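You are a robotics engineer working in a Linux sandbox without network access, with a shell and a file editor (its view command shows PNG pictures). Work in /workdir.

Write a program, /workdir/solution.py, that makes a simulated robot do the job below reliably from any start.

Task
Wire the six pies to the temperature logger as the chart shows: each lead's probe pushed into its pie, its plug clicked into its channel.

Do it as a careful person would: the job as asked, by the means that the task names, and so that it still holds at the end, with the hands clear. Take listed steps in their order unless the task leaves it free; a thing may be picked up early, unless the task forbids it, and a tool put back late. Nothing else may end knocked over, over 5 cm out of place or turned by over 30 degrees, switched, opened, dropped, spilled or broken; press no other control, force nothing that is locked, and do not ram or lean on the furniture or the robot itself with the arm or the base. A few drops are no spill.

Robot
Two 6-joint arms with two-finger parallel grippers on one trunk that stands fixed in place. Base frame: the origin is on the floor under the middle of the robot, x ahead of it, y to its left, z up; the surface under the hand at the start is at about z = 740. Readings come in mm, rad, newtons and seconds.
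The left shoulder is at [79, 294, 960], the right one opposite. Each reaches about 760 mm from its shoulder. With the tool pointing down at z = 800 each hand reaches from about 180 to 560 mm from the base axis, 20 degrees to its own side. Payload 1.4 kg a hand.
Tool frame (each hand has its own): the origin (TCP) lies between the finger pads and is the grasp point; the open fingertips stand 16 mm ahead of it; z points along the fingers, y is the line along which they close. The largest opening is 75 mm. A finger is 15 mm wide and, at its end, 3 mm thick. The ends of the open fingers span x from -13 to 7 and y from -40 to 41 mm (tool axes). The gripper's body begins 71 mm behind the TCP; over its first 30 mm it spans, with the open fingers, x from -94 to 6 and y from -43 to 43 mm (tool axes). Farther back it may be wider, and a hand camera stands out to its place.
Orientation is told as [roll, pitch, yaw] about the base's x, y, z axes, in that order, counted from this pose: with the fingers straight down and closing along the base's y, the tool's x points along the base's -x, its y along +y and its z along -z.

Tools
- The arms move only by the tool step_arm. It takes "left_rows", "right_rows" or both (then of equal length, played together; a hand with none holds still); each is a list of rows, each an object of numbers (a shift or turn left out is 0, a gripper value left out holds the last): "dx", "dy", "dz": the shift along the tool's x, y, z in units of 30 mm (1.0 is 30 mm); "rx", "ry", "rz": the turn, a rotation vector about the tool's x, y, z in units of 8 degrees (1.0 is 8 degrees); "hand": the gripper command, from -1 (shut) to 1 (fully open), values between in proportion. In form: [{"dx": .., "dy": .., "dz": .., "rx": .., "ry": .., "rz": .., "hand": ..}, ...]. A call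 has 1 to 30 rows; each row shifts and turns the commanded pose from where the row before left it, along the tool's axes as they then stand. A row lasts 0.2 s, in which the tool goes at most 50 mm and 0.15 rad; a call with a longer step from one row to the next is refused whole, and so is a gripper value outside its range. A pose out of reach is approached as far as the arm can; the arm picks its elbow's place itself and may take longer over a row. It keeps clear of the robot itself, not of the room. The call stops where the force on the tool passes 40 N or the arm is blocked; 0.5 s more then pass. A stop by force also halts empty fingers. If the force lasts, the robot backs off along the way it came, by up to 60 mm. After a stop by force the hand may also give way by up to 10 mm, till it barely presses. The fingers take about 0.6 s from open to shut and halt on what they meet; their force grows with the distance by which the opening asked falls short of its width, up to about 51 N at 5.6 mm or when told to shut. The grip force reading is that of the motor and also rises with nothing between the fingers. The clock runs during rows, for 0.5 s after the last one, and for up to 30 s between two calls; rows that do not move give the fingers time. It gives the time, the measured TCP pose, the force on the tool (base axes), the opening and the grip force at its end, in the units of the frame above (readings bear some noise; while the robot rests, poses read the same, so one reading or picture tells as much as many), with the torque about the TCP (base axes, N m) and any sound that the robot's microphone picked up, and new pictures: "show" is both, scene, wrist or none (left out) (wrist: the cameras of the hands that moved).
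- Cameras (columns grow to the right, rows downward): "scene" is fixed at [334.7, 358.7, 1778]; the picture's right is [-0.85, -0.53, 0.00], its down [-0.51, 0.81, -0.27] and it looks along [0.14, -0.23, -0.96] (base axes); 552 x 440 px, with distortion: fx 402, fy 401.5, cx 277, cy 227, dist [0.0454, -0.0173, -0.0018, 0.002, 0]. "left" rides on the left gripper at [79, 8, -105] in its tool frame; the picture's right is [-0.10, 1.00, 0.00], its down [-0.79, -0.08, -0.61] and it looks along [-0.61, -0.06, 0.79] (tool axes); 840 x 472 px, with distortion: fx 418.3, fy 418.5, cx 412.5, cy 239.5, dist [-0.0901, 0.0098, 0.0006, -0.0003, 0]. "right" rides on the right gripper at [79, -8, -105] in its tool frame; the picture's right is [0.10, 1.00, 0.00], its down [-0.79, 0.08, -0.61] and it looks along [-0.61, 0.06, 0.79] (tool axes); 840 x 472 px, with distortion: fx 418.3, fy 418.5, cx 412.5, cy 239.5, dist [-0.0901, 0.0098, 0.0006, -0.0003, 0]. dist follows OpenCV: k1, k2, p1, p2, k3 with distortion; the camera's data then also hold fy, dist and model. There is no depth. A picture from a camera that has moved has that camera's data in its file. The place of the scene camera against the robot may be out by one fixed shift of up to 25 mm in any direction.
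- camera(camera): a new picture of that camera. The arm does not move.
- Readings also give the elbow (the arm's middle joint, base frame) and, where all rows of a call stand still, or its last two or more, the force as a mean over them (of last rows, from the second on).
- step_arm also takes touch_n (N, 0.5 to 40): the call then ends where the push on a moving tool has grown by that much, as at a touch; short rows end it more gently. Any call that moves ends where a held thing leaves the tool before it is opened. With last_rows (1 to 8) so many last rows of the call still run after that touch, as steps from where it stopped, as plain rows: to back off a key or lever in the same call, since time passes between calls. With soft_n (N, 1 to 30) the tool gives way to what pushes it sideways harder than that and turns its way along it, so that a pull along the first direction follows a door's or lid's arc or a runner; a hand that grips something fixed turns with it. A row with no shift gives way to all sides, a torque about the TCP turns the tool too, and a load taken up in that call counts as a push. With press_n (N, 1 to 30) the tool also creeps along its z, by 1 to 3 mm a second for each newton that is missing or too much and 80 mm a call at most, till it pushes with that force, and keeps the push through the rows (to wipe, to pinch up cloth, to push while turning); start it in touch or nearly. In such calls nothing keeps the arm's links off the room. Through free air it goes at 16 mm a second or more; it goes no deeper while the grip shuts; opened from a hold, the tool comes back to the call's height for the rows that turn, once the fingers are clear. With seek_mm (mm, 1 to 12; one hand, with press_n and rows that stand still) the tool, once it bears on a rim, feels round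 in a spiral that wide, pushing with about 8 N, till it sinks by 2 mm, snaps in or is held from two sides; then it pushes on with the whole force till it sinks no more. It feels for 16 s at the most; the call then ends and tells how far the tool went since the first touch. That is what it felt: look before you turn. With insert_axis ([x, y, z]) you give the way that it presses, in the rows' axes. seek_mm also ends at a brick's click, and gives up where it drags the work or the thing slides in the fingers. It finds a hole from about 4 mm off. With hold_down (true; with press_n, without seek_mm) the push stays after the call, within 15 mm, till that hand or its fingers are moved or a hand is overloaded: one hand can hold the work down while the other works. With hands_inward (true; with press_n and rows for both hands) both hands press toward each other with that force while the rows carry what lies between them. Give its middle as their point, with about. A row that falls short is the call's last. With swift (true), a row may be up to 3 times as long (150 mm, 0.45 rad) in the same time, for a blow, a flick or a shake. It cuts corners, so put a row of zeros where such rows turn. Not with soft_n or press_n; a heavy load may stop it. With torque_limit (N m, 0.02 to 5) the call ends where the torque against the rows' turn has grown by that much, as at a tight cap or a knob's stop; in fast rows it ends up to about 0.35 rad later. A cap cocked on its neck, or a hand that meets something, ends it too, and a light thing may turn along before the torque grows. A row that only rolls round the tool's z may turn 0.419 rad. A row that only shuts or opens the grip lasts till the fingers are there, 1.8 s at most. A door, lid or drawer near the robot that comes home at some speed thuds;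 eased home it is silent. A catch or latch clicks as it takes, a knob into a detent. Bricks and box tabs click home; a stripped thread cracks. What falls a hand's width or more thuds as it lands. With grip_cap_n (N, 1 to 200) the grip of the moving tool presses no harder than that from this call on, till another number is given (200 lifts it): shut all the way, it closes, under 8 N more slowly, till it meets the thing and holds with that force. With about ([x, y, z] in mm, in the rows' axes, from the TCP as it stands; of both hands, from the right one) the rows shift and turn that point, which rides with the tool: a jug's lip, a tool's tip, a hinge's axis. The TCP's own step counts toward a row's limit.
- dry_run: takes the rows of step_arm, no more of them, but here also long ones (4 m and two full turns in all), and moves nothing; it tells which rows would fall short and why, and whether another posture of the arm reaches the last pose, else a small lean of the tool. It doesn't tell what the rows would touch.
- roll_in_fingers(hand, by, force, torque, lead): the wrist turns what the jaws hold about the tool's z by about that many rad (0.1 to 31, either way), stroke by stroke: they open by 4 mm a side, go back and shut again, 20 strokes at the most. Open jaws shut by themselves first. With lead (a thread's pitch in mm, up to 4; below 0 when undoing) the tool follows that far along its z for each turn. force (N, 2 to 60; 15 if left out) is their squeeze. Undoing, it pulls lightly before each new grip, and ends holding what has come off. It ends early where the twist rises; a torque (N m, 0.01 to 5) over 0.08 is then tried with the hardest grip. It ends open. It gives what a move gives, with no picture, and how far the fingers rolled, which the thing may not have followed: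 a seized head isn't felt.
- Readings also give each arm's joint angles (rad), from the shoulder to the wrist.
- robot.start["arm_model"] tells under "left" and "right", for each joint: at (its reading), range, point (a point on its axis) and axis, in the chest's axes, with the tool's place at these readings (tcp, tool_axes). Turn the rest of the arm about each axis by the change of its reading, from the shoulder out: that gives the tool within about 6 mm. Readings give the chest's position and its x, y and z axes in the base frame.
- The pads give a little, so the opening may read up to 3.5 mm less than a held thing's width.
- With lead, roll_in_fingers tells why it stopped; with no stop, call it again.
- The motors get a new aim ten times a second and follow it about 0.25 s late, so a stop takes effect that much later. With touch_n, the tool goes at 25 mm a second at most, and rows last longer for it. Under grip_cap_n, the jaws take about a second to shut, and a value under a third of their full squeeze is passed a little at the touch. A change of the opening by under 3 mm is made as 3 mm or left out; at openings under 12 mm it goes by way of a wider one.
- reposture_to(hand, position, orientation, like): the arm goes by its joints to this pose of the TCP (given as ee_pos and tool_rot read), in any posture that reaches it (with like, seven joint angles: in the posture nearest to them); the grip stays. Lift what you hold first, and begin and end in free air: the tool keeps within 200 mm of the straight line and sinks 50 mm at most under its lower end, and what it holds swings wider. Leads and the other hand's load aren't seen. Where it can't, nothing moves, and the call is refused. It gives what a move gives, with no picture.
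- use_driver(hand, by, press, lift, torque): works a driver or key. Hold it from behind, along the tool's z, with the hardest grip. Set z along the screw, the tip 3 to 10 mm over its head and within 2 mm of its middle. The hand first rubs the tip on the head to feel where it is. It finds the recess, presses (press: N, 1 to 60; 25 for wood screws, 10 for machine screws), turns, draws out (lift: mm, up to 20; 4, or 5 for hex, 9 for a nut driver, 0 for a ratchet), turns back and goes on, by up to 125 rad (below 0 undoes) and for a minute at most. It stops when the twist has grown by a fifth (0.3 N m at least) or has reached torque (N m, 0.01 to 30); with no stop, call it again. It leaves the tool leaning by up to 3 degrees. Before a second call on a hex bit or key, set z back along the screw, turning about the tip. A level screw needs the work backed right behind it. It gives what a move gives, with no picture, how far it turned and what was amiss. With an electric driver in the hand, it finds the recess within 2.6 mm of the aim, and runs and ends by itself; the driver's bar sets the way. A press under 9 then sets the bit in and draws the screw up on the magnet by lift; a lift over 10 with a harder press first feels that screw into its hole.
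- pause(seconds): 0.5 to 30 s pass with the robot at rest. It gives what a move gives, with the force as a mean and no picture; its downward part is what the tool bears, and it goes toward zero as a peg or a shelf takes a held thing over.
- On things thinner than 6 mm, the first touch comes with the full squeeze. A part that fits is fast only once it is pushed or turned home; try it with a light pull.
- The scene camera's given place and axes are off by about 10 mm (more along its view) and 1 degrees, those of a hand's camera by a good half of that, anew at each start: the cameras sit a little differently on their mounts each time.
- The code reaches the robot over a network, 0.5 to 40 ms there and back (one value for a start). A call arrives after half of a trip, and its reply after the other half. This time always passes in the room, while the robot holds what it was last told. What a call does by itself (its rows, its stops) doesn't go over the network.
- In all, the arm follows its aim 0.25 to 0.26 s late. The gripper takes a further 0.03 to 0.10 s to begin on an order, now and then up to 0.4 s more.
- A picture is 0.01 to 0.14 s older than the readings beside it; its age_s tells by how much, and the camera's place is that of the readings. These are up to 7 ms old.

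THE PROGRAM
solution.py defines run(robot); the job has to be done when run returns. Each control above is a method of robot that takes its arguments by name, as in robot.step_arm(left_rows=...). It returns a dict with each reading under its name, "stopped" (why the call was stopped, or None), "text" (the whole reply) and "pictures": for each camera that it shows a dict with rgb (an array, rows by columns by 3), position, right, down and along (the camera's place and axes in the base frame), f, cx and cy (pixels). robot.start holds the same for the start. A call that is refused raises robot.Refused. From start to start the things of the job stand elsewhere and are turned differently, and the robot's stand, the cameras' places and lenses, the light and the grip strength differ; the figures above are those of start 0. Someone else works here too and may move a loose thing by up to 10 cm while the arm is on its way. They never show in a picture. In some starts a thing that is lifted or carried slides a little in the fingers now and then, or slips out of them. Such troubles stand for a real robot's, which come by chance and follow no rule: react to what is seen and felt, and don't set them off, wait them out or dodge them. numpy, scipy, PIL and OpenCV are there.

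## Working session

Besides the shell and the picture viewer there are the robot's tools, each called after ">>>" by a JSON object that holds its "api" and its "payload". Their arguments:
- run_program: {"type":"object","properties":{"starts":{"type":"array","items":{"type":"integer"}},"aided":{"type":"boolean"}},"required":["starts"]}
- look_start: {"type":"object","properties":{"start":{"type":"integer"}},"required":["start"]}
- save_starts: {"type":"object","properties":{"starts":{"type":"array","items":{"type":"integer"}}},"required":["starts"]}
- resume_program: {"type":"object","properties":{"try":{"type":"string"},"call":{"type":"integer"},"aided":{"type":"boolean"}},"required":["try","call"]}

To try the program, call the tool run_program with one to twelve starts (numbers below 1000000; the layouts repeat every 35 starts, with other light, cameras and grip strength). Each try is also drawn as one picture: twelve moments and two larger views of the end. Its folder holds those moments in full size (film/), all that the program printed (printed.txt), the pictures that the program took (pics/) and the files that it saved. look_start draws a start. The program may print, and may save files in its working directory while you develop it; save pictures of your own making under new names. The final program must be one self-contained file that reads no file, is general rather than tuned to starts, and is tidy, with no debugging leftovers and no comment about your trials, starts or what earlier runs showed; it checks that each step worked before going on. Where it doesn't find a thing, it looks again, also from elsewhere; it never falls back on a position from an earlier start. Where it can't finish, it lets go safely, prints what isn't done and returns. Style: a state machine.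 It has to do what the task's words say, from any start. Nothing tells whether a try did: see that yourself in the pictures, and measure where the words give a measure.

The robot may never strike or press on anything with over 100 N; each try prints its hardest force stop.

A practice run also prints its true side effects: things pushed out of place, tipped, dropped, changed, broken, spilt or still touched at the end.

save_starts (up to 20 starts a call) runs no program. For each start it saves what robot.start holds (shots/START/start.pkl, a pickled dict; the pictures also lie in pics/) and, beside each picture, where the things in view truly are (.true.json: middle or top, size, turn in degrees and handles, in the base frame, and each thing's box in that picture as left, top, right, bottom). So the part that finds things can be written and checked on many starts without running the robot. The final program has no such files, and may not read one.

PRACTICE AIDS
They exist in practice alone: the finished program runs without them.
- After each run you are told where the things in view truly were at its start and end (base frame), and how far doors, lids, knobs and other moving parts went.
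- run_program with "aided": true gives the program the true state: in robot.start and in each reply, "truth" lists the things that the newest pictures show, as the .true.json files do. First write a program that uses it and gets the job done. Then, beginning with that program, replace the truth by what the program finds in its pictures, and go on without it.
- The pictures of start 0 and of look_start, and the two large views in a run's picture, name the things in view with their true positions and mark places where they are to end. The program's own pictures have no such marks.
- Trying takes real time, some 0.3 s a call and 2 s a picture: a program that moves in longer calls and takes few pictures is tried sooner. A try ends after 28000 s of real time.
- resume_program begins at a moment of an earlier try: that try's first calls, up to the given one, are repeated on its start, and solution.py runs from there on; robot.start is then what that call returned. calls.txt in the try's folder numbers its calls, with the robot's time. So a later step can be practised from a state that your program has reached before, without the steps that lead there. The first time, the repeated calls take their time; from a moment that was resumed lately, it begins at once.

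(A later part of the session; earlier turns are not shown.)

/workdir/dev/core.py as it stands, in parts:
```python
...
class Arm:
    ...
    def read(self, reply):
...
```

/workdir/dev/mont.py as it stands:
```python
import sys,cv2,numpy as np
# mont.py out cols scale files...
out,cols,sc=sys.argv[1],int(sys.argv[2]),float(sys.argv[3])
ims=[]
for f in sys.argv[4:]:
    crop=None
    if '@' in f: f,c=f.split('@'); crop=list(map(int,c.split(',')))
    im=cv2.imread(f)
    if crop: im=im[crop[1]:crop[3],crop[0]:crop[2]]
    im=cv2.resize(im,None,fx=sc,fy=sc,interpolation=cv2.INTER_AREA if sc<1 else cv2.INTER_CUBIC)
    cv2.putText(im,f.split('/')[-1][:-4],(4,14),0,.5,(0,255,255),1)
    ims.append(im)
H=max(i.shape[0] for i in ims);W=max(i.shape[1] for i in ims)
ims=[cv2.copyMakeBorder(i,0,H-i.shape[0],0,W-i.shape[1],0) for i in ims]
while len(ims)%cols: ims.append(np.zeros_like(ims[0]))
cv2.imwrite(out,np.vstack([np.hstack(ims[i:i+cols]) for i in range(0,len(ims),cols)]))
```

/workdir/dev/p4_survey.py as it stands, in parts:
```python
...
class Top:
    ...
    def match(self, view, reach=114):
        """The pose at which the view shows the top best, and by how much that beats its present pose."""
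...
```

```bash
cd /workdir; R=runs/027_start; L(){ ls ${R}$1/dbg/*_miss.png | awk -F/ -v a=$2 -v b=$3 '{n=substr($4,1,4)+0} n>=a && n<=b {print $0"@110,40,250,200"}' | head -7; }; python3 dev/mont.py o.png 7 1.5 $(L 35 90 193) $(L 35 580 671) $(L 35 740 838) $(L 45 970 1055) $(L 47 870 963) $(L 51 920 1028) $(L 69 915 995); awk '{n=substr($1,2)+0} n>=112 && n<=126' runs/027_start35/log.txt | cut -c1-150;  awk '{n=substr($1,2)+0} n>=925 && n<=962' runs/027_start51/log.txt | cut -c1-150
```

```text
[112 107] nudge right asked 9.6 left [-4.3  2.9 -3. ] F [-0.5  0.7  0.5]
[112 107] touch [ 5.  -2.5  0.2] [-0.5  0.7  0.5]
[114 109] stir 2.1 [ 3.9 -3.4 -1.1] [-0.8 -0.7  5. ]
[116 110] sink 2.2 [ 1.6 -1.  -0.3] [1.  1.6 6.6]
[118 112] sink 2.2 [ 0.3 -0.3 -0.1] [-0.2  1.7  6.3]
[120 114] stir 7.1 [-0.7 -4.9 -8.1] [ 1.1 -0.5  1.9]
[122 115] sink 8.6 [ 0.4 -0.4 -1.2] [-3.4 -4.   4.6]
[124 116] sink 8.1 [ 1.1 -1.5  0.4] [-0.5  0.   6. ]
[126 118] nudge right asked 8.0 left [-1.1 -1.8  3.4] F [0.9 1.  0.2]
[925 834] STATE white_plug_hover cpu40
[925 834] stance [0.3 0. ] merit 0.83
[928 837] in hand [3.3 0.4 9.2] swing 32.0 skew 0.4 farther -2.8 q0.49 seen0.78 w10.6 needle 0.00
[928 837] holes 9 {9: [2.1, -0.9], 11: [2.6, -1.4]}
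[928 837] STATE white_plug_enter cpu40
[929 838] nudge right asked 16.9 left [ 0.5 -0.9 -0.8] F [-1.8 -0.3  0.5]
[930 838] in hand [4.  0.2 8.9] swing 31.3 skew 0.7 farther -2.0 q0.40 seen0.78 w10.6 needle 0.00
[930 838] holes 9 {9: [3.2, -1.0], 11: [3.5, -1.6]}
[931 839] nudge right asked 9.7 left [-0.8 -0.1 -0.7] F [1.5 1.6 1.6]
[932 840] nudge right asked 7.8 left [ 0.7 -0.4 -0.5] F [0.  0.8 0.8]
[932 840] touch [-0.8  0.2 -2.5] [0.  0.8 0.8]
[934 842] stir 5.3 [-1.4 -3.  -2.9] [ 0.5 -1.7  2.5]
[936 843] sink 6.8 [-0.5 -0.7 -1.5] [ 0.2 -0.7 10.2]
[938 844] sink 6.9 [ 0.1 -0.3  0. ] [-0.6  0.1 14. ]
[940 847] stir 5.2 [ 0.3 -6.  -3. ] [-1.5 -2.1  4.3]
[942 848] nudge right asked 8.0 left [1.  1.6 2.8] F [ 0.4 -0.4 -1.8]
[943 849] nudge right asked 15.0 left [ 1.  -0.4  1.2] F [ 1.   0.  -0.5]
[944 849] in hand [6.8 0.  9.7] swing 31.9 skew 0.8 farther 0.4 q0.42 seen0.81 w10.6 needle 0.00
[944 849] holes 9 {9: [3.0, -0.6], 11: [3.3, -1.3]}
[945 850] nudge right asked 11.5 left [1.  0.5 0.1] F [-0.3 -0.6  0.2]
[946 851] nudge right asked 7.0 left [-0.4 -0.2 -0.5] F [-0.5 -0.8  0.4]
[946 851] touch [ 0.6  0.2 -2.5] [-0.5 -0.8  0.4]
[948 854] stir 4.0 [ 0.2  0.  -1.5] [ 0.6 -0.2  6.1]
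[950 855] sink 5.3 [-1.5  0.5 -1.3] [-2.7 -1.8 10.2]
[952 856] sink 5.3 [-0.2  0.4  0. ] [ 0.8  0.5 12.8]
[954 858] stir 3.8 [ 1.6 -4.4 -1.5] [-0.4 -0.6  5.9]
[956 860] nudge right asked 8.0 left [-0.2  1.3  1.9] F [ 2.6  1.8 -1.7]
[957 861] nudge right asked 12.2 left [ 1.1 -0.8  3. ] F [ 0.1 -1.7 -1. ]
[958 861] in hand [ 8.2 -0.   9.6] swing 32.4 skew 0.4 farther -1.9 q0.42 seen0.81 w10.6 needle 0.00
[958 861] holes 9 {9: [2.3, 0.2], 11: [2.8, -0.3]}
[959 862] nudge right asked 5.9 left [-0.8  0.6  0.3] F [0.6 0.5 0.4]
[960 863] nudge right asked 6.8 left [ 0.8 -0.8 -0. ] F [ 0.4 -0.4  0.6]
[960 863] touch [-0.7  0.8 -3. ] [ 0.4 -0.4  0.6]
[962 865] stir 4.0 [-0.9  0.4 -1. ] [ 0.1 -0.8  4.3]
```

View /workdir/o.png

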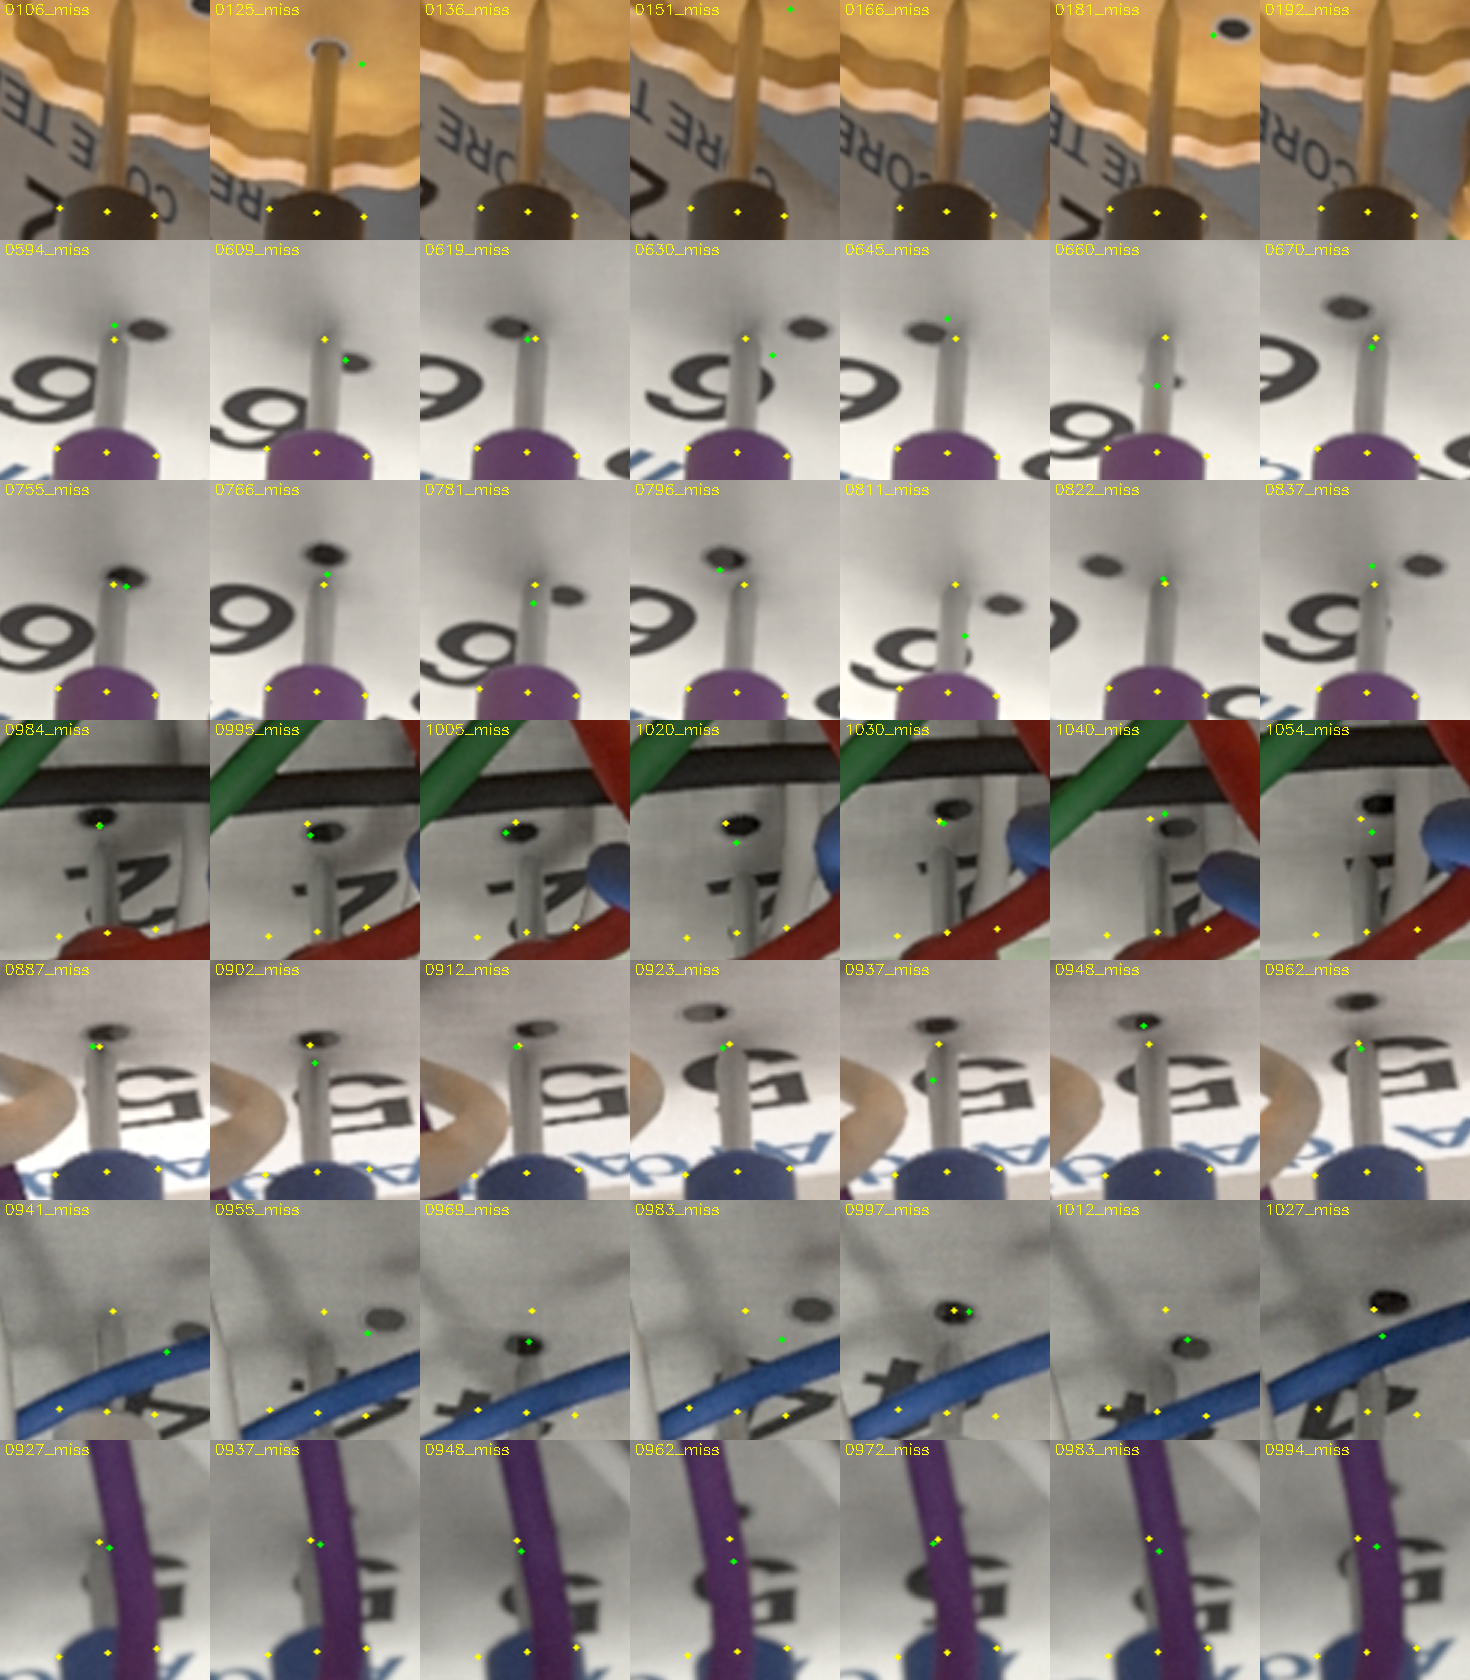

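```bash
cd /workdir; cat dev/p3_ends.py
```

```text
# ---------------------------------------------------------------- the leads' ends in pictures

# Logarithms of red/green and blue/green, less those of the table's wood.
TINTS = {"wood": (0, 0), "crust": (.3, -.35), "grey": (-.17, .36), "red": (.85, .3), "green": (-.9, -.13),
         "blue": (-.6, 1.0), "purple": (.4, 1.35)}
BODY_RADIUS = 5.9
BODY_LENGTH = {"plug": 27.6, "probe": 33.6}
GRIP_TO_FRONT = {kind: length - 3.2 for kind, length in BODY_LENGTH.items()}
PIN_LENGTH = {"plug": 14.0, "probe": 32.0}
PIN_RADIUS = {"plug": 1.75, "probe": 1.5}
AXIS_Z = TABLE_Z + BODY_RADIUS           # height of the axis of an end that lies on the table


def wood_colour(rgb):
    pixels = rgb[::4, ::4].reshape(-1, 3) + 1.0
    red, blue = np.log(pixels[:, [0, 2]] / pixels[:, [1]]).T
    wood = (red > .05) & (red < .5) & (blue < -.3) & (blue > -.8) & (pixels[:, 1] > 45)
    return np.median(pixels[wood], 0) if wood.sum() > 500 else None


def against_wood(image, wood):
    """Logarithms of a picture's colours less those of the wood nearby, so that shade drops out."""
    ratio = np.log((image + 3) / np.float32(wood + 3))
    small = ratio[::4, ::4]
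    weight = np.float32((norm(small[..., [0, 2]] - small[..., [1]]) < .17) & (small[..., 1] > -1.5))[..., None]
    sums = cv2.GaussianBlur(np.dstack([small * weight, weight]), (0, 0), 3.5)
    return ratio - cv2.resize(sums[..., :3] / (sums[..., 3:] + .01), image.shape[1::-1])


def ramp(x):
    return np.clip(x + .5, 0, 1)


def hand_parts(width):
    """Corners of the convex parts of a gripper in its tool frame: both fingers and the body."""
    finger = np.array([[6, 0, 16], [6, 3.5, 16], [-4, 0, 16], [-4, 3.5, 16], [6, 0, -75], [6, 31, -55],
                       [6, 31, -75], [-80, 0, -58], [-70, 34, -50], [-60, 34, -75]]) + [0, width / 2, 0]
    return [finger, finger * [1, -1, 1], box_corners((-94, -60, -100), (0, 60, -57))]


def in_tool_frame(view):
    """The view with its camera's pose given in the frame of the hand that carries it."""
    view = copy.copy(view)
    view.pos, view.R = view.mount
    return view


def own_hand(view):
    """The parts of the hand that carries the camera, in the frame in which the view's pose is given."""
    p, R = view.mount
    return [view.pos + (part - p) @ R @ view.R.T for part in hand_parts(view.width)]


class End:
    """A probe or plug: the middle of its body's front face, and the direction in which its pin points."""

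    def __init__(self, kind, front, axis):
        self.kind, self.front, self.axis = kind, front, axis

    def along(self, distance):
        return self.front + np.multiply.outer(distance, self.axis)

    @property
    def tip(self):
        return self.along(PIN_LENGTH[self.kind])

    @property
    def middle(self):
        return self.along(-BODY_LENGTH[self.kind] / 2)

    @property
    def grip(self):
        return self.along(-GRIP_TO_FRONT[self.kind])

    @property
    def raised(self):
        """How much higher its middle is than when it lies level, if it rests on the table with its rear up."""
        sine, half = -self.axis[..., 2], BODY_LENGTH[self.kind] / 2
        cosine = np.sqrt(1 - sine ** 2)
        on_tip = (half + PIN_LENGTH[self.kind]) * sine + PIN_RADIUS[self.kind] * cosine
        return np.maximum(half * sine + BODY_RADIUS * cosine, on_tip) - BODY_RADIUS

    def carried(self, p, R):
        """This end, given in the frame (p, R), in the base frame."""
        return End(self.kind, p + turn(R, self.front), turn(R, self.axis))

    def strip(self, view, along, across):
        """Points beside the axis, as a camera sees it."""
        points = self.along(along)
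        return points + np.asarray(across)[..., None] * unit(np.cross(points - view.pos, self.axis))


def outline_of(kind):
    """Rows of: along, across, radius by which it bulges along, outward along and across, weight."""
    length, pin, r = BODY_LENGTH[kind], PIN_LENGTH[kind], BODY_RADIUS
    half = [(s, r, 0, 0, 1, 1) for s in np.linspace(2.5 - length, -2, 9)]
    half += [(0, t, np.sqrt((r - .3) ** 2 - t * t), 1, .2, 1.5) for t in (2.8, 3.5, 4.2)]
    half += [(-length, t, -np.sqrt((r - .3) ** 2 - t * t), -1, .2, 2.5) for t in (4.3, 4.8)]
    half += [(-length - s, 3.7 - .105 * s, 0, 0, 1, 1) for s in (4.5, 6.5, 8.5)]
    half += [(s, PIN_RADIUS[kind], 0, 0, 1, .7) for s in np.linspace(5, pin - 5, 5)] + [(pin - .3, .3, 0, 1, 0, .5)]
    return np.vstack([half, np.array(half) * [1, -1, 1, 1, -1, 1]])


OUTLINES = {kind: outline_of(kind) for kind in BODY_LENGTH}


class Sight:
    """A view in which ends of one colour are sought, leaving out what lies behind the given convex parts.

    An end is sought among those that place(x) gives for stacks of parameters x, scaled to about a mm.
    Of its outline, only what lies less than `back` behind the front face is used."""

    def __init__(self, view, colour, hidden=(), back=50.0):
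        self.view, self.back = view, back
        self.image = cv2.GaussianBlur(view.rgb.astype(np.float32), (0, 0), .7)
        self.logs = np.log(self.image + 15) @ np.float32(2 * np.eye(3) - 1 / 3)     # tints count double
        ratio = against_wood(self.image, view.wood)
        tint, brightness = ratio[..., [0, 2]] - ratio[..., [1]], ratio.mean(-1)
        distance = {name: norm(tint - np.float32(centre)) for name, centre in TINTS.items()}

        def share(*names):
            nearest = lambda inside: np.min([d for name, d in distance.items() if (name in names) == inside], 0)
            return ramp((nearest(False) - nearest(True)) / .3)

        self.neutral = share("grey", "wood", "crust")
        if colour == "white":
            self.own = share("grey") * ramp((brightness - .1) / .2)
        elif colour == "black":
            sheen = 2.6 * np.clip(tint[..., 1] - tint[..., 0], 0, .52) ** 2
            self.own = share("grey", "wood") * ramp((sheen - .72 - brightness) / .2)
        else:
            self.own = share(colour)
        self.bare = share("wood", "crust") * ramp((brightness + .65) / .25) * ramp((.4 - brightness) / .2)
        self.ratio = ratio  # dev
        self.shown = 1 - np.float32(silhouette(view, hidden))
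        self.layers = np.dstack([self.logs, self.own])

    def table(self, kind):
        return OUTLINES[kind][OUTLINES[kind][:, 0] > -self.back]

    def outline(self, end):
        """Points of the outline of a stack of ends, their outward directions, and their weights where in view."""
        along, across, bulge, out_along, out_across, weight = self.table(end.kind).T[..., None]
        axis = end.axis[:, None]
        points = end.front[:, None] + along * axis
        sideways = np.cross(unit(points - self.view.pos), axis)
        sine = np.clip(norm(sideways), .35, 1)[..., None]
        points = points + (bulge * np.sqrt(1 - sine ** 2) * axis + across * sideways) / sine
        shown, seen = self.view.sample(points, self.shown)
        return points, (out_along * axis + out_across * sideways) / sine, weight[:, 0] * shown * seen

    def quality(self, end):
        """How well the picture shows the outlines of a stack of ends, from 0 to 1, and the share of them in view."""
        points, outward, weight = self.outline(end)
        table = self.table(end.kind)
        inner, outer = (self.view.sample(points + sign * outward, self.layers)[0] for sign in (-1, 1))
        body, side = table[:, 0] < 0, np.int32(table[:, 1] > 0)
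        votes = weight[:, None] * (body & (side == [[0], [1]])) + 1e-6
        paint = (votes @ inner / votes.sum(-1, keepdims=True))[:, side]
        unlike = lambda a, b: 1 - 1 / (1 + np.sum((a - b)[..., :3] ** 2, -1) / .12)
        edge = unlike(inner, outer)
        painted = np.maximum(unlike(outer, paint) - unlike(inner, paint), inner[..., 3] - outer[..., 3])
        value = np.where(table[:, 0] <= 0, (edge + painted) * (.3 + .2 * inner[..., 3]), edge)
        seen = weight.sum(1) / table[:, 5].sum()
        return np.sum(value * weight, 1) / table[:, 5].sum() / (.7 * seen + .3), seen

    def search(self, place, spans):
        """The best parameters on a grid of unit steps, and their quality."""
        trials = np.array(list(itertools.product(*[np.arange(-n, n + 1.0) for n in spans])))
        scores = self.quality(place(trials))[0] - .03 * np.sum((trials / np.maximum(spans, 1)) ** 2, 1)
        return trials[scores.argmax()], scores.max()

    def refine(self, place, x, spread):
        """The end near place(x) whose outline lies on the picture's edges; spread is how far from 0 x may be."""
        for reach in (1.4, 1.0, .8):
            points, outward, weight = (part[0] for part in self.outline(place(x[None])))
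            steps = np.linspace(-reach, reach, 15)
            profile = self.view.sample(points[:, None] + steps[:, None] * outward[:, None], self.image)[0]
            slope = norm(np.gradient(profile, steps, axis=1)) ** 4 + 1e-3
            edges = self.view.project(points + (slope @ steps / slope.sum(1))[:, None] * outward)
            normals = self.view.project(points + outward) - self.view.project(points)
            normals *= (np.sqrt(weight) * np.minimum(slope.max(1) ** .25 / 30, 1) / .15 / norm(normals) ** 2)[:, None]
            for _ in range(3):
                trials = x + .01 * np.eye(len(x) + 1, len(x), -1)
                r = np.sum((self.view.project(self.outline(place(trials))[0]) - edges) * normals, -1)
                J, trust = (r[1:] - r[0]) / .01, 1 / (1 + r[0] ** 2 / 4)
                prior = 1 / np.square(spread)
                x = x - np.linalg.solve(J * trust @ J.T + np.diag(prior), J * trust @ r[0] + prior * x)
        stack = place(x[None])
        end = End(stack.kind, stack.front[0], stack.axis[0])
        end.quality, end.seen = (value[0] for value in self.quality(stack))
        return end

    def band(self, end, layer, first, last, across):
        """A layer's values in rows across the axis, from first to last along it; rows out of view are left out."""
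        points = end.strip(self.view, np.arange(first, last)[:, None], [across])
        shown, seen = self.view.sample(points, self.shown)
        seen = (seen & (shown > .5)).all(1)
        return self.view.sample(points, layer)[0][seen if seen.mean() > .5 else seen & False]

    def needle(self, end, first, last):
        """How clearly a thin colourless line runs along the axis ahead of the body, from 0 to 1; NaN if hidden."""
        across = [-3.6, -1.2, -.6, 0, .6, 1.2, 3.6]
        band, neutral = (self.band(end, layer, first, last, across) for layer in (self.logs, self.neutral))
        band = band[neutral.min(1) > .5]
        contrast = norm(band[:, 1:-1, None] - band[:, None, [0, -1]]).min(2).max(1)
        return ramp((np.median(contrast) - .26) / .24) if len(band) > 2 else np.nan

    def pointing(self, end):
        """Above 0 if what is ahead of the body differs more from it in colour than what is behind it."""
        length = BODY_LENGTH[end.kind]
        bands = [self.band(end, self.logs, first, first + 7, [-1, 0, 1]) for first in (5, -length / 2 - 3, -length - 11)]
        if min(map(len, bands)) == 0:
            return np.nan
        ahead, body, behind = (np.median(band.max(1), 0) for band in bands)
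        return np.tanh(norm(ahead - body) - norm(behind - body))


def level_end(kind, middle, yaw):
    """Placing of an end that lies level: along, across, and turned in steps of 4 degrees."""
    def place(x):
        axis = about_z(yaw + 4 * x[:, 2])[..., 0]
        return End(kind, middle + x[:, :2] @ about_z(yaw).T[:2] + axis * BODY_LENGTH[kind] / 2, axis)
    return place


def pitched_end(kind, middle, yaw, eye):
    """Placing as in level_end, but with the rear held up by 18 degrees and steps of 6, on the same line of sight."""
    def place(x):
        level = level_end(kind, middle, yaw)(x)
        axis = (about_z(heading(level.axis)) @ about_y(np.maximum(18 + 6 * x[:, 3], 0)))[..., 0]
        toward = eye - level.middle
        centre = level.middle + toward * (End(kind, level.front, axis).raised / toward[:, 2])[:, None]
        return End(kind, centre + axis * BODY_LENGTH[kind] / 2, axis)
    return place


def likely_bodies(sight, middle, half, z):
    """Middles and directions of the blobs in a patch that have the size of an end's body."""
    grid = plane_grid(middle[0] - half[0], middle[0] + half[0], middle[1] - half[1], middle[1] + half[1], z, 1.5)
    own, seen = sight.view.sample(grid, sight.own * sight.shown)
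    offsets = 1.5 * np.stack(np.mgrid[-13:14, -13:14], -1)
    yaws, responses = np.arange(0, 180, 12), []
    for yaw in yaws:
        along, across = np.moveaxis(offsets @ about_z(yaw)[:2, :2], -1, 0)
        strips = [(np.abs(along) < 17) & (np.abs(across - at) < width) for at, width in ((0, 5), (-10, 2), (10, 2))]
        inner, *sides = (cv2.filter2D(own * seen, -1, strip / strip.sum()) for strip in strips)
        responses.append(inner - .45 * np.sum(sides, 0))
    best = np.max(responses, 0)
    for _ in range(6):
        peak = np.unravel_index(best.argmax(), best.shape)
        if best[peak] < .4:
            return
        yaw = yaws[np.argmax([response[peak] for response in responses])]
        yield grid[peak], yaw
        best[np.all(np.abs((grid - grid[peak]) @ about_z(yaw)) < [34, 9, 1], -1)] = 0


def end_at(sight, kinds, middle, yaw):
    """The end that best explains a blob, with its score and whether its kind and direction are sure; or None."""
    fits = []
    for kind, flip in itertools.product(kinds, (0, 180)):
        place = level_end(kind, middle, yaw + flip)
        end = sight.refine(place, sight.search(place, (9, 3, 3))[0], np.full(3, 9.0))
        signs = np.array([sight.needle(end, 5, 11), sight.pointing(end), sight.needle(end, 17, 30) - .5])
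        end.score = end.quality + np.nan_to_num(signs) @ [.1, .25, .3 if kind == "probe" else -.3]
        end.told = np.isfinite(signs[1:1 + len(kinds)]).all()
        fits.append(end)
    end, second = sorted(fits, key=lambda end: -end.score)[:2]
    across = sight.band(end, sight.own, 3 - BODY_LENGTH[end.kind], -2, [-10, -4, -2, 0, 2, 4, 10])
    across = across.mean(0) if len(across) else np.zeros(7)
    end.filled = np.sort(across[1:6])[2] - .35 * across[[0, 6]].sum()
    end.lead = end.score - second.score
    end.sure = end.lead > (.08 if end.told else .25) and end.seen > .7 and end.quality > .45
    return end if end.score > .5 and end.quality > .33 and end.filled > .5 else None


def lying_ends(sight, kinds, middle, half, z=AXIS_Z):
    """The ends that lie level in a patch, the clearest first."""
    ends = filter(None, (end_at(sight, kinds, *blob) for blob in likely_bodies(sight, middle, half, z)))
    ends = sorted(ends, key=lambda end: -end.score)
    return [end for k, end in enumerate(ends) if all(norm(end.middle - other.middle) > 11 for other in ends[:k])]


def near_held(held):
    """Placing near a held end, in the tool frame: along it, across it, toward a finger, swung and skewed."""
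    sideways = np.array([0.0, 1, 0])
    across = unit(np.cross(sideways, held.axis))

    def place(x):
        axis = unit(about_y(2 * x[:, 3]) @ held.axis + .04 * x[:, 4:] * sideways)
        return End(held.kind, held.grip + x[:, :3] @ [held.axis, across, sideways] + GRIP_TO_FRONT[held.kind] * axis, axis)
    return place
```

```bash
cd /workdir; cat > dev/t41.py <<'E'
import re,glob,sys,numpy as np
np.set_printoptions(precision=1,suppress=True,linewidth=200)
for d in sorted(glob.glob('runs/02[57]_start*')):
    out=[]
    L=open(d+'/log.txt').read().split('\n')
    for h in('left','right'):
        F=[];E=[];T=[]
        for i,l in enumerate(L):
            m=re.match(r'\[\d+ \d+\] nudge %s asked (\S+) left \[(.*?)\] F \[(.*?)\]'%h,l)
            if m and i+2<len(L) and (' touch ' in L[i+2] or 'in hand' in L[i+1]):
                E.append(np.array(m[2].split(),float)); F.append(np.array(m[3].split(),float))
        out.append(f"{h} n{len(E):3d} miss {np.sqrt(np.mean(np.square(E),0))} F {np.sqrt(np.mean(np.square(F),0))}")
    n=sum(' touch ' in l for l in L); m=sum('_enter cpu' in l for l in L)
    print(d[5:].ljust(12),*out,n,m)
E
python3 dev/t41.py
```

```text
025_start0   left n  2 miss [1.1 1.6 1. ] F [2.4 0.6 1.1] right n 18 miss [1.2 1.2 2.6] F [3.4 2.7 0.7] 10 6
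025_start1   left n 14 miss [0.8 0.9 0.9] F [0.9 0.9 0.9] right n 20 miss [0.7 0.6 0.9] F [1.2 1.  0.8] 17 12
025_start2   left n 14 miss [0.8 1.  1.2] F [1.6 1.8 0.9] right n 18 miss [0.6 0.8 0.8] F [0.6 0.5 1.1] 16 12
025_start3   left n 36 miss [0.8 1.1 1.8] F [1.5 1.5 0.8] right n 24 miss [0.8 0.7 1. ] F [2.1 1.  1.4] 30 15
025_start4   left n  0 miss nan F nan right n 18 miss [1.1 1.4 2.2] F [1.3 1.  0.6] 9 5
025_start5   left n 12 miss [1.  1.1 0.9] F [1.8 1.4 0.8] right n 28 miss [0.9 1.  2. ] F [1.3 1.1 0.9] 20 13
025_start6   left n  0 miss nan F nan right n 26 miss [1.1 1.1 3. ] F [2.5 1.7 0.7] 13 3
025_start7   left n 18 miss [1.  0.9 1.2] F [2.5 1.5 0.9] right n 20 miss [1.  0.9 2.2] F [2.  1.5 0.7] 19 12
025_start8   left n 16 miss [1.1 0.9 1.5] F [0.8 0.6 1. ] right n 12 miss [1.2 1.2 1.9] F [1.9 1.4 1. ] 14 12
025_start9   left n 12 miss [1.  1.1 2.3] F [1.1 0.7 0.6] right n 12 miss [1.1 1.2 2. ] F [2.9 1.8 0.5] 12 12
027_start35  left n  0 miss nan F nan right n 52 miss [1.3 1.4 3.1] F [1.5 1.1 0.9] 26 8
027_start41  left n 12 miss [0.7 0.8 0.9] F [2.3 0.7 1. ] right n 16 miss [1.5 0.9 4.1] F [2.  1.3 0.9] 14 11
027_start45  left n 30 miss [1.1 0.9 2. ] F [1.6 0.7 0.8] right n 14 miss [0.9 1.9 3.7] F [2.7 2.8 0.6] 22 13
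027_start46  left n 20 miss [0.9 1.  1.3] F [0.9 0.7 1. ] right n 12 miss [1.  0.8 0.9] F [1.2 1.5 0.7] 16 12
027_start47  left n 30 miss [1.  0.9 2.3] F [2.  1.5 0.7] right n 24 miss [0.8 1.1 3. ] F [1.9 1.2 0.8] 27 14
027_start48  left n 14 miss [0.5 0.9 1.3] F [1.1 0.8 0.6] right n 22 miss [1.1 2.4 2.4] F [2.  2.1 0.7] 18 13
027_start50  left n 20 miss [1.1 1.3 1.8] F [2.2 1.6 0.7] right n 14 miss [0.9 1.1 2. ] F [2.2 1.4 1.1] 17 12
027_start51  left n 16 miss [0.7 1.  1.2] F [1.  0.9 1. ] right n 30 miss [0.8 0.8 1.4] F [0.8 0.7 0.9] 23 13
027_start56  left n 12 miss [0.8 1.2 1. ] F [1.8 1.4 0.6] right n 14 miss [0.9 0.8 1.6] F [2.4 1.6 0.8] 13 12
027_start61  left n 20 miss [0.8 0.9 1.3] F [1.5 1.3 0.9] right n 14 miss [1.  1.1 1.6] F [1.1 1.  0.6] 17 12
027_start62  left n 20 miss [0.9 0.8 1.3] F [1.  0.8 0.8] right n 12 miss [1.  1.2 1.5] F [1.7 0.9 0.6] 16 13
027_start69  left n 42 miss [0.7 0.9 1.9] F [1.8 1.2 0.8] right n 16 miss [0.7 1.2 2.4] F [2.2 1.7 0.8] 29 13
numpy/_core/fromnumeric.py:3860: RuntimeWarning: Mean of empty slice.
  return _methods._mean(a, axis=axis, dtype=dtype,
numpy/_core/_methods.py:144: RuntimeWarning: invalid value encountered in scalar divide
  ret = ret.dtype.type(ret / rcount)
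```

```bash
cd /workdir; p(){ echo "== $1 $2"; awk -v a=$2 -v b=$3 '{n=substr($1,2)+0} n>=a && n<=b' runs/027_start$1/log.txt | grep -E "touch|stir|sink|press|TROUBLE|recover" | cut -c1-100 | head -${4:-14}; }; p 47 196 240; p 48 235 269;  p 48 705 742; p 48 830 868; p 51 375 413; p 62 394 437; for s in 47:241 48:270 48:743 48:869 51:414 62:438; do grep -A1 "^\[$((${s#*:}-1)) .*TROUBLE" runs/027_start${s%:*}/log.txt | tail -1; done; R=runs/027_start; python3 dev/mont.py o.png 3 1.3 ${R}47/dbg/0241_trouble.png@220,0,620,330 ${R}48/dbg/{0270,0743,0869}_trouble.png@220,0,620,330 ${R}51/dbg/0414_trouble.png@220,0,620,330 ${R}62/dbg/0438_trouble.png@220,0,620,330
```

```text
== 47 196
[197 186] touch [ 3.2  2.3 -0.2] [1.8 1.6 0.2]
[199 188] stir 2.4 [ 2.1 -1.2 -2.2] [0.4 0.3 3.5]
[201 190] sink 5.7 [-0.7 -0.3 -3.5] [ 0.7 -0.1 12. ]
[203 191] sink 6.2 [-0.4  0.  -0.4] [-0.8 -0.6 10. ]
[205 192] press 12 depth 7.4 [-1.   0.3 -1.3] [ 1.6  0.8 13.7] None False
[207 193] press 16 depth 10.3 [-2.4  0.6 -4.2] [-0.9 -0.4 17.5] None False
[209 194] press 20 depth 14.9 [-3.9 -0.4 -9.2] [-3.1 -2.  21.3] None False
[211 195] press 24 depth 23.1 [ -5.9  -0.7 -17.5] [-0.9  0.5 25. ] None False
[213 197] press 28 depth 3.1 [6.  8.2 3.7] [-8.4 -5.8  7.2] stopped in row 3 (right hand): the arm w
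[215 198] press 4 depth 3.5 [-0.9  0.9  2.1] [0.9 2.1 3.7] None False
[216 199] press 0 depth 1.6 [ 0.4 -1.6  3.7] [-4.7 -2.6  1.6] None False
[220 203] press 12 depth 8.5 [-3.2 -1.3 -7.2] [ 0.4  0.7 10.8] None False
[222 204] press 16 depth 13.9 [ -5.8  -1.2 -12.4] [ 3.1  2.6 18.8] None False
[224 205] press 20 depth 16.9 [ -7.6  -1.4 -15. ] [ 0.9  1.4 23.1] None False
== 48 235
[236 228] press 12 depth 10.4 [-0.5 -0.5 -0.7] [ 0.   0.3 13.6] None False
[238 229] press 16 depth 10.9 [-0.7 -0.8 -1.2] [ 0.1  0.2 16.7] None False
[240 230] press 4 depth 9.6 [0.2 0.4 0.1] [-0.7 -0.9  5. ] None False
[241 231] press 0 depth 9.0 [-0.5  1.1  0.9] [-0.7 -1.4  1.3] None False
[245 234] press 4 depth 10.0 [-0.4  0.  -0.9] [ 0.  -0.7  6.6] None False
[247 236] press 8 depth 10.4 [-0.1 -0.6 -1.3] [0.7 0.5 8.1] None False
[249 237] press 12 depth 11.0 [ 0.2 -1.  -1.9] [-0.2 -0.6 13.9] None False
[251 238] press 16 depth 11.4 [-0.5 -1.1 -2.3] [-0.6 -0.2 17.5] None False
[253 239] press 4 depth 10.0 [ 0.4 -0.4 -0.9] [-0.5 -0.8  4.6] None False
[254 240] press 0 depth 9.1 [0.8 0.  0.1] [0.2 1.2 2. ] None False
[258 244] press 4 depth 10.1 [ 0.2 -0.6 -1. ] [0.4 0.7 8.9] None False
[260 245] press 8 depth 10.5 [ 0.  -0.9 -1.4] [ 0.4  1.1 10.3] None False
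[262 246] press 12 depth 11.0 [-0.5 -0.9 -1.9] [-0.1  0.5 14.2] None False
[264 247] press 16 depth 11.6 [-0.2 -1.3 -2.5] [-0.2 -1.  17.2] None False
== 48 705
[705 657] press 16 depth 35.9 [-1.3 -0.1 -1.2] [-2.1  1.8 16.7] None False
[707 658] press 20 depth 36.4 [-1.5 -0.4 -1.7] [-2.2  1.3 20.8] None False
[709 660] press 24 depth 39.1 [-4.1  0.3 -4.4] [-3.3  1.1 25. ] None False
[711 661] press 28 depth 42.3 [-6.9  0.5 -7.6] [-3.6  1.4 29. ] None False
[713 662] press 32 depth 34.1 [ 2.6 -0.5  1.1] [-1.   0.3  0.9] stopped in row 3 (left hand): the fo
[715 663] press 4 depth 35.7 [-1.8  0.  -0.7] [-2.   1.6  5.3] None False
[716 664] press 0 depth 35.1 [-1.4 -0.3 -0.3] [-1.5  1.7  3.2] None False
[720 668] press 12 depth 57.0 [-19.4   3.  -21.9] [0.4 0.2 7.2] None False
[722 669] press 4 depth 57.4 [-18.4   3.3 -22.2] [-3.8  0.  10.6] None False
[723 670] press 0 depth 57.0 [-18.8   3.  -21.8] [-0.4  0.9  1.9] None False
[727 673] press 12 depth 57.7 [-1.1 -0.1 -0.7] [-0.4  1.9 13.8] None False
[729 674] press 16 depth 58.0 [-1.4 -0.1 -1. ] [-0.1  1.1 21. ] None False
[731 675] press 20 depth 58.8 [-2.4  0.5 -1.8] [-0.6  1.3 23.4] None False
[733 676] press 24 depth 62.9 [-0.4  0.2 -5.9] [ 0.5  1.3 24.9] None False
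== 48 830
[831 765] press 36 depth 82.1 [  5.7  -0.9 -27.7] [-0.6  0.2  0.1] stopped in row 3 (left hand): the
[833 766] press 4 depth 83.8 [ -0.2  -0.9 -29.4] [ 1.6 -0.2  2.6] None False
[834 767] press 0 depth 83.7 [  0.3  -1.2 -29.2] [0.  0.9 2.7] None False
[838 770] press 12 depth 84.7 [-1.8 -0.1 -1.2] [-0.5  0.3 14.6] None False
[840 772] press 16 depth 85.7 [-3.9  0.1 -2.2] [ 0.5  1.2 16.6] None False
[842 773] press 20 depth 87.1 [-6.7  0.6 -3.6] [-3.   1.3 24.9] None False
[844 774] press 24 depth 90.5 [-9.3  0.6 -7.2] [-3.1  3.  26.8] None False
[846 775] press 28 depth 91.0 [-9.8  0.7 -7.7] [-6.1  1.4 36.3] None False
[848 776] press 32 depth 82.1 [4.6 0.3 1.7] [ 1.  -0.8  0.5] stopped in row 2 (left hand): the force
[850 777] press 4 depth 84.3 [-1.5  0.5 -0.4] [ 0.3 -0.2  2.7] None False
[851 778] press 0 depth 83.9 [-0.9  1.  -0.1] [-0.1  0.9  2. ] None False
[855 782] press 12 depth 85.0 [-1.6  0.6 -1.2] [-1.   0.7 16.5] None False
[857 783] press 16 depth 85.9 [-3.6  0.  -2.1] [-1.2 -0.1 23.1] None False
[859 784] press 20 depth 88.8 [-6.   0.8 -5.3] [-4.2  2.2 23.3] None False
== 51 375
[376 342] press 4 depth 11.9 [-0.6 -0.4 -3.5] [-0.2 -0.1  3.4] None False
[378 343] press 8 depth 12.6 [-0.6  0.1 -4.3] [-1.2 -0.9  5.7] None False
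[380 344] press 12 depth 13.1 [-0.9  0.8 -4.7] [ 0.1 -1.   9.2] None False
[382 345] press 16 depth 14.2 [-1.2  2.3 -5.8] [ 1.  -0.1 14.7] None False
[384 346] press 4 depth 12.2 [-0.5 -0.4 -3.9] [-1.1  1.1  3.9] None False
[385 347] press 0 depth 11.6 [-0.6 -1.2 -3.3] [ 1.7 -0.3  0. ] None False
[389 351] press 4 depth 12.3 [-0.6  0.2 -0.7] [0.5 0.3 4. ] None False
[391 352] press 8 depth 13.0 [-0.7  1.  -1.3] [ 0.4 -1.3  6.8] None False
[393 353] press 12 depth 13.5 [-1.   1.5 -1.8] [ 1.  -1.  10.4] None False
[395 354] press 16 depth 14.4 [-1.5  2.7 -2.7] [ 0.9 -0.7 16.6] None False
[397 356] press 4 depth 12.6 [-0.2  0.5 -1. ] [0.6 0.8 1.7] None False
[398 357] press 0 depth 11.9 [-0.2 -0.1 -0.3] [-0.2 -0.3  1.5] None False
[402 360] press 4 depth 13.1 [-0.1  0.4 -1.3] [ 0.6 -0.5  6.2] None False
[404 361] press 8 depth 13.5 [-0.6  0.9 -1.7] [-0.3  0.2  7. ] None False
== 62 394
[394 363] touch [ 1.5 -0.1 -2. ] [ 0.9 -0.1 -0.3]
[396 365] stir 6.9 [ 0.4  2.  -4.9] [ 0.2 -2.1  1.5]
[398 366] sink 10.1 [ 0.1 -0.2 -3.3] [ 1.2 -1.1  2.8]
[400 368] press 4 depth 10.5 [ 0.1 -0.3 -0.3] [-1.7  0.6  7.3] None False
[402 369] press 8 depth 10.9 [-0.4 -0.1 -0.7] [-0.9  0.2  8.7] None False
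[404 370] press 12 depth 11.7 [-0.8  0.7 -1.6] [-0.7 -1.5 11.2] None False
[406 371] press 16 depth 13.1 [-2.5  1.2 -3. ] [-0.9  1.5 18.3] None False
[408 372] press 4 depth 10.3 [ 0.  -0.9 -0.2] [-0.5  0.2  4.1] None False
[409 373] press 0 depth 9.3 [ 0.4 -1.5  0.9] [ 0.   0.  -0.3] None False
[413 376] press 4 depth 10.5 [ 0.2  1.  -1.7] [-1.7  0.8  7.1] None False
[415 378] press 8 depth 11.2 [ 0.1  1.7 -2.4] [-1.1 -0.4  8.2] None False
[417 379] press 12 depth 11.9 [-0.6  1.9 -3.1] [ 0.2  0.  14.4] None False
[419 380] press 16 depth 13.8 [-2.2  3.2 -5. ] [-2.8 -0.3 15.5] None False
[421 381] press 4 depth 11.0 [ 0.1  1.2 -2.2] [-2.3  0.3  4.2] None False
[240 218] STATE black_plug_recover cpu16 [585.0, 62.0, 820.0] 15
[269 252] STATE white_probe_recover cpu16 [302.0, 5.0, 823.0] 5
[742 682] STATE green_plug_recover cpu36 [429.0, 234.0, 762.0] 34
[868 791] STATE green_plug_recover cpu40 [405.0, 239.0, 748.0] 80
[413 368] STATE green_probe_recover cpu20 [287.0, -32.0, 818.0] 2
[437 394] STATE blue_probe_recover cpu25 [413.0, 45.0, 822.0] 4
```

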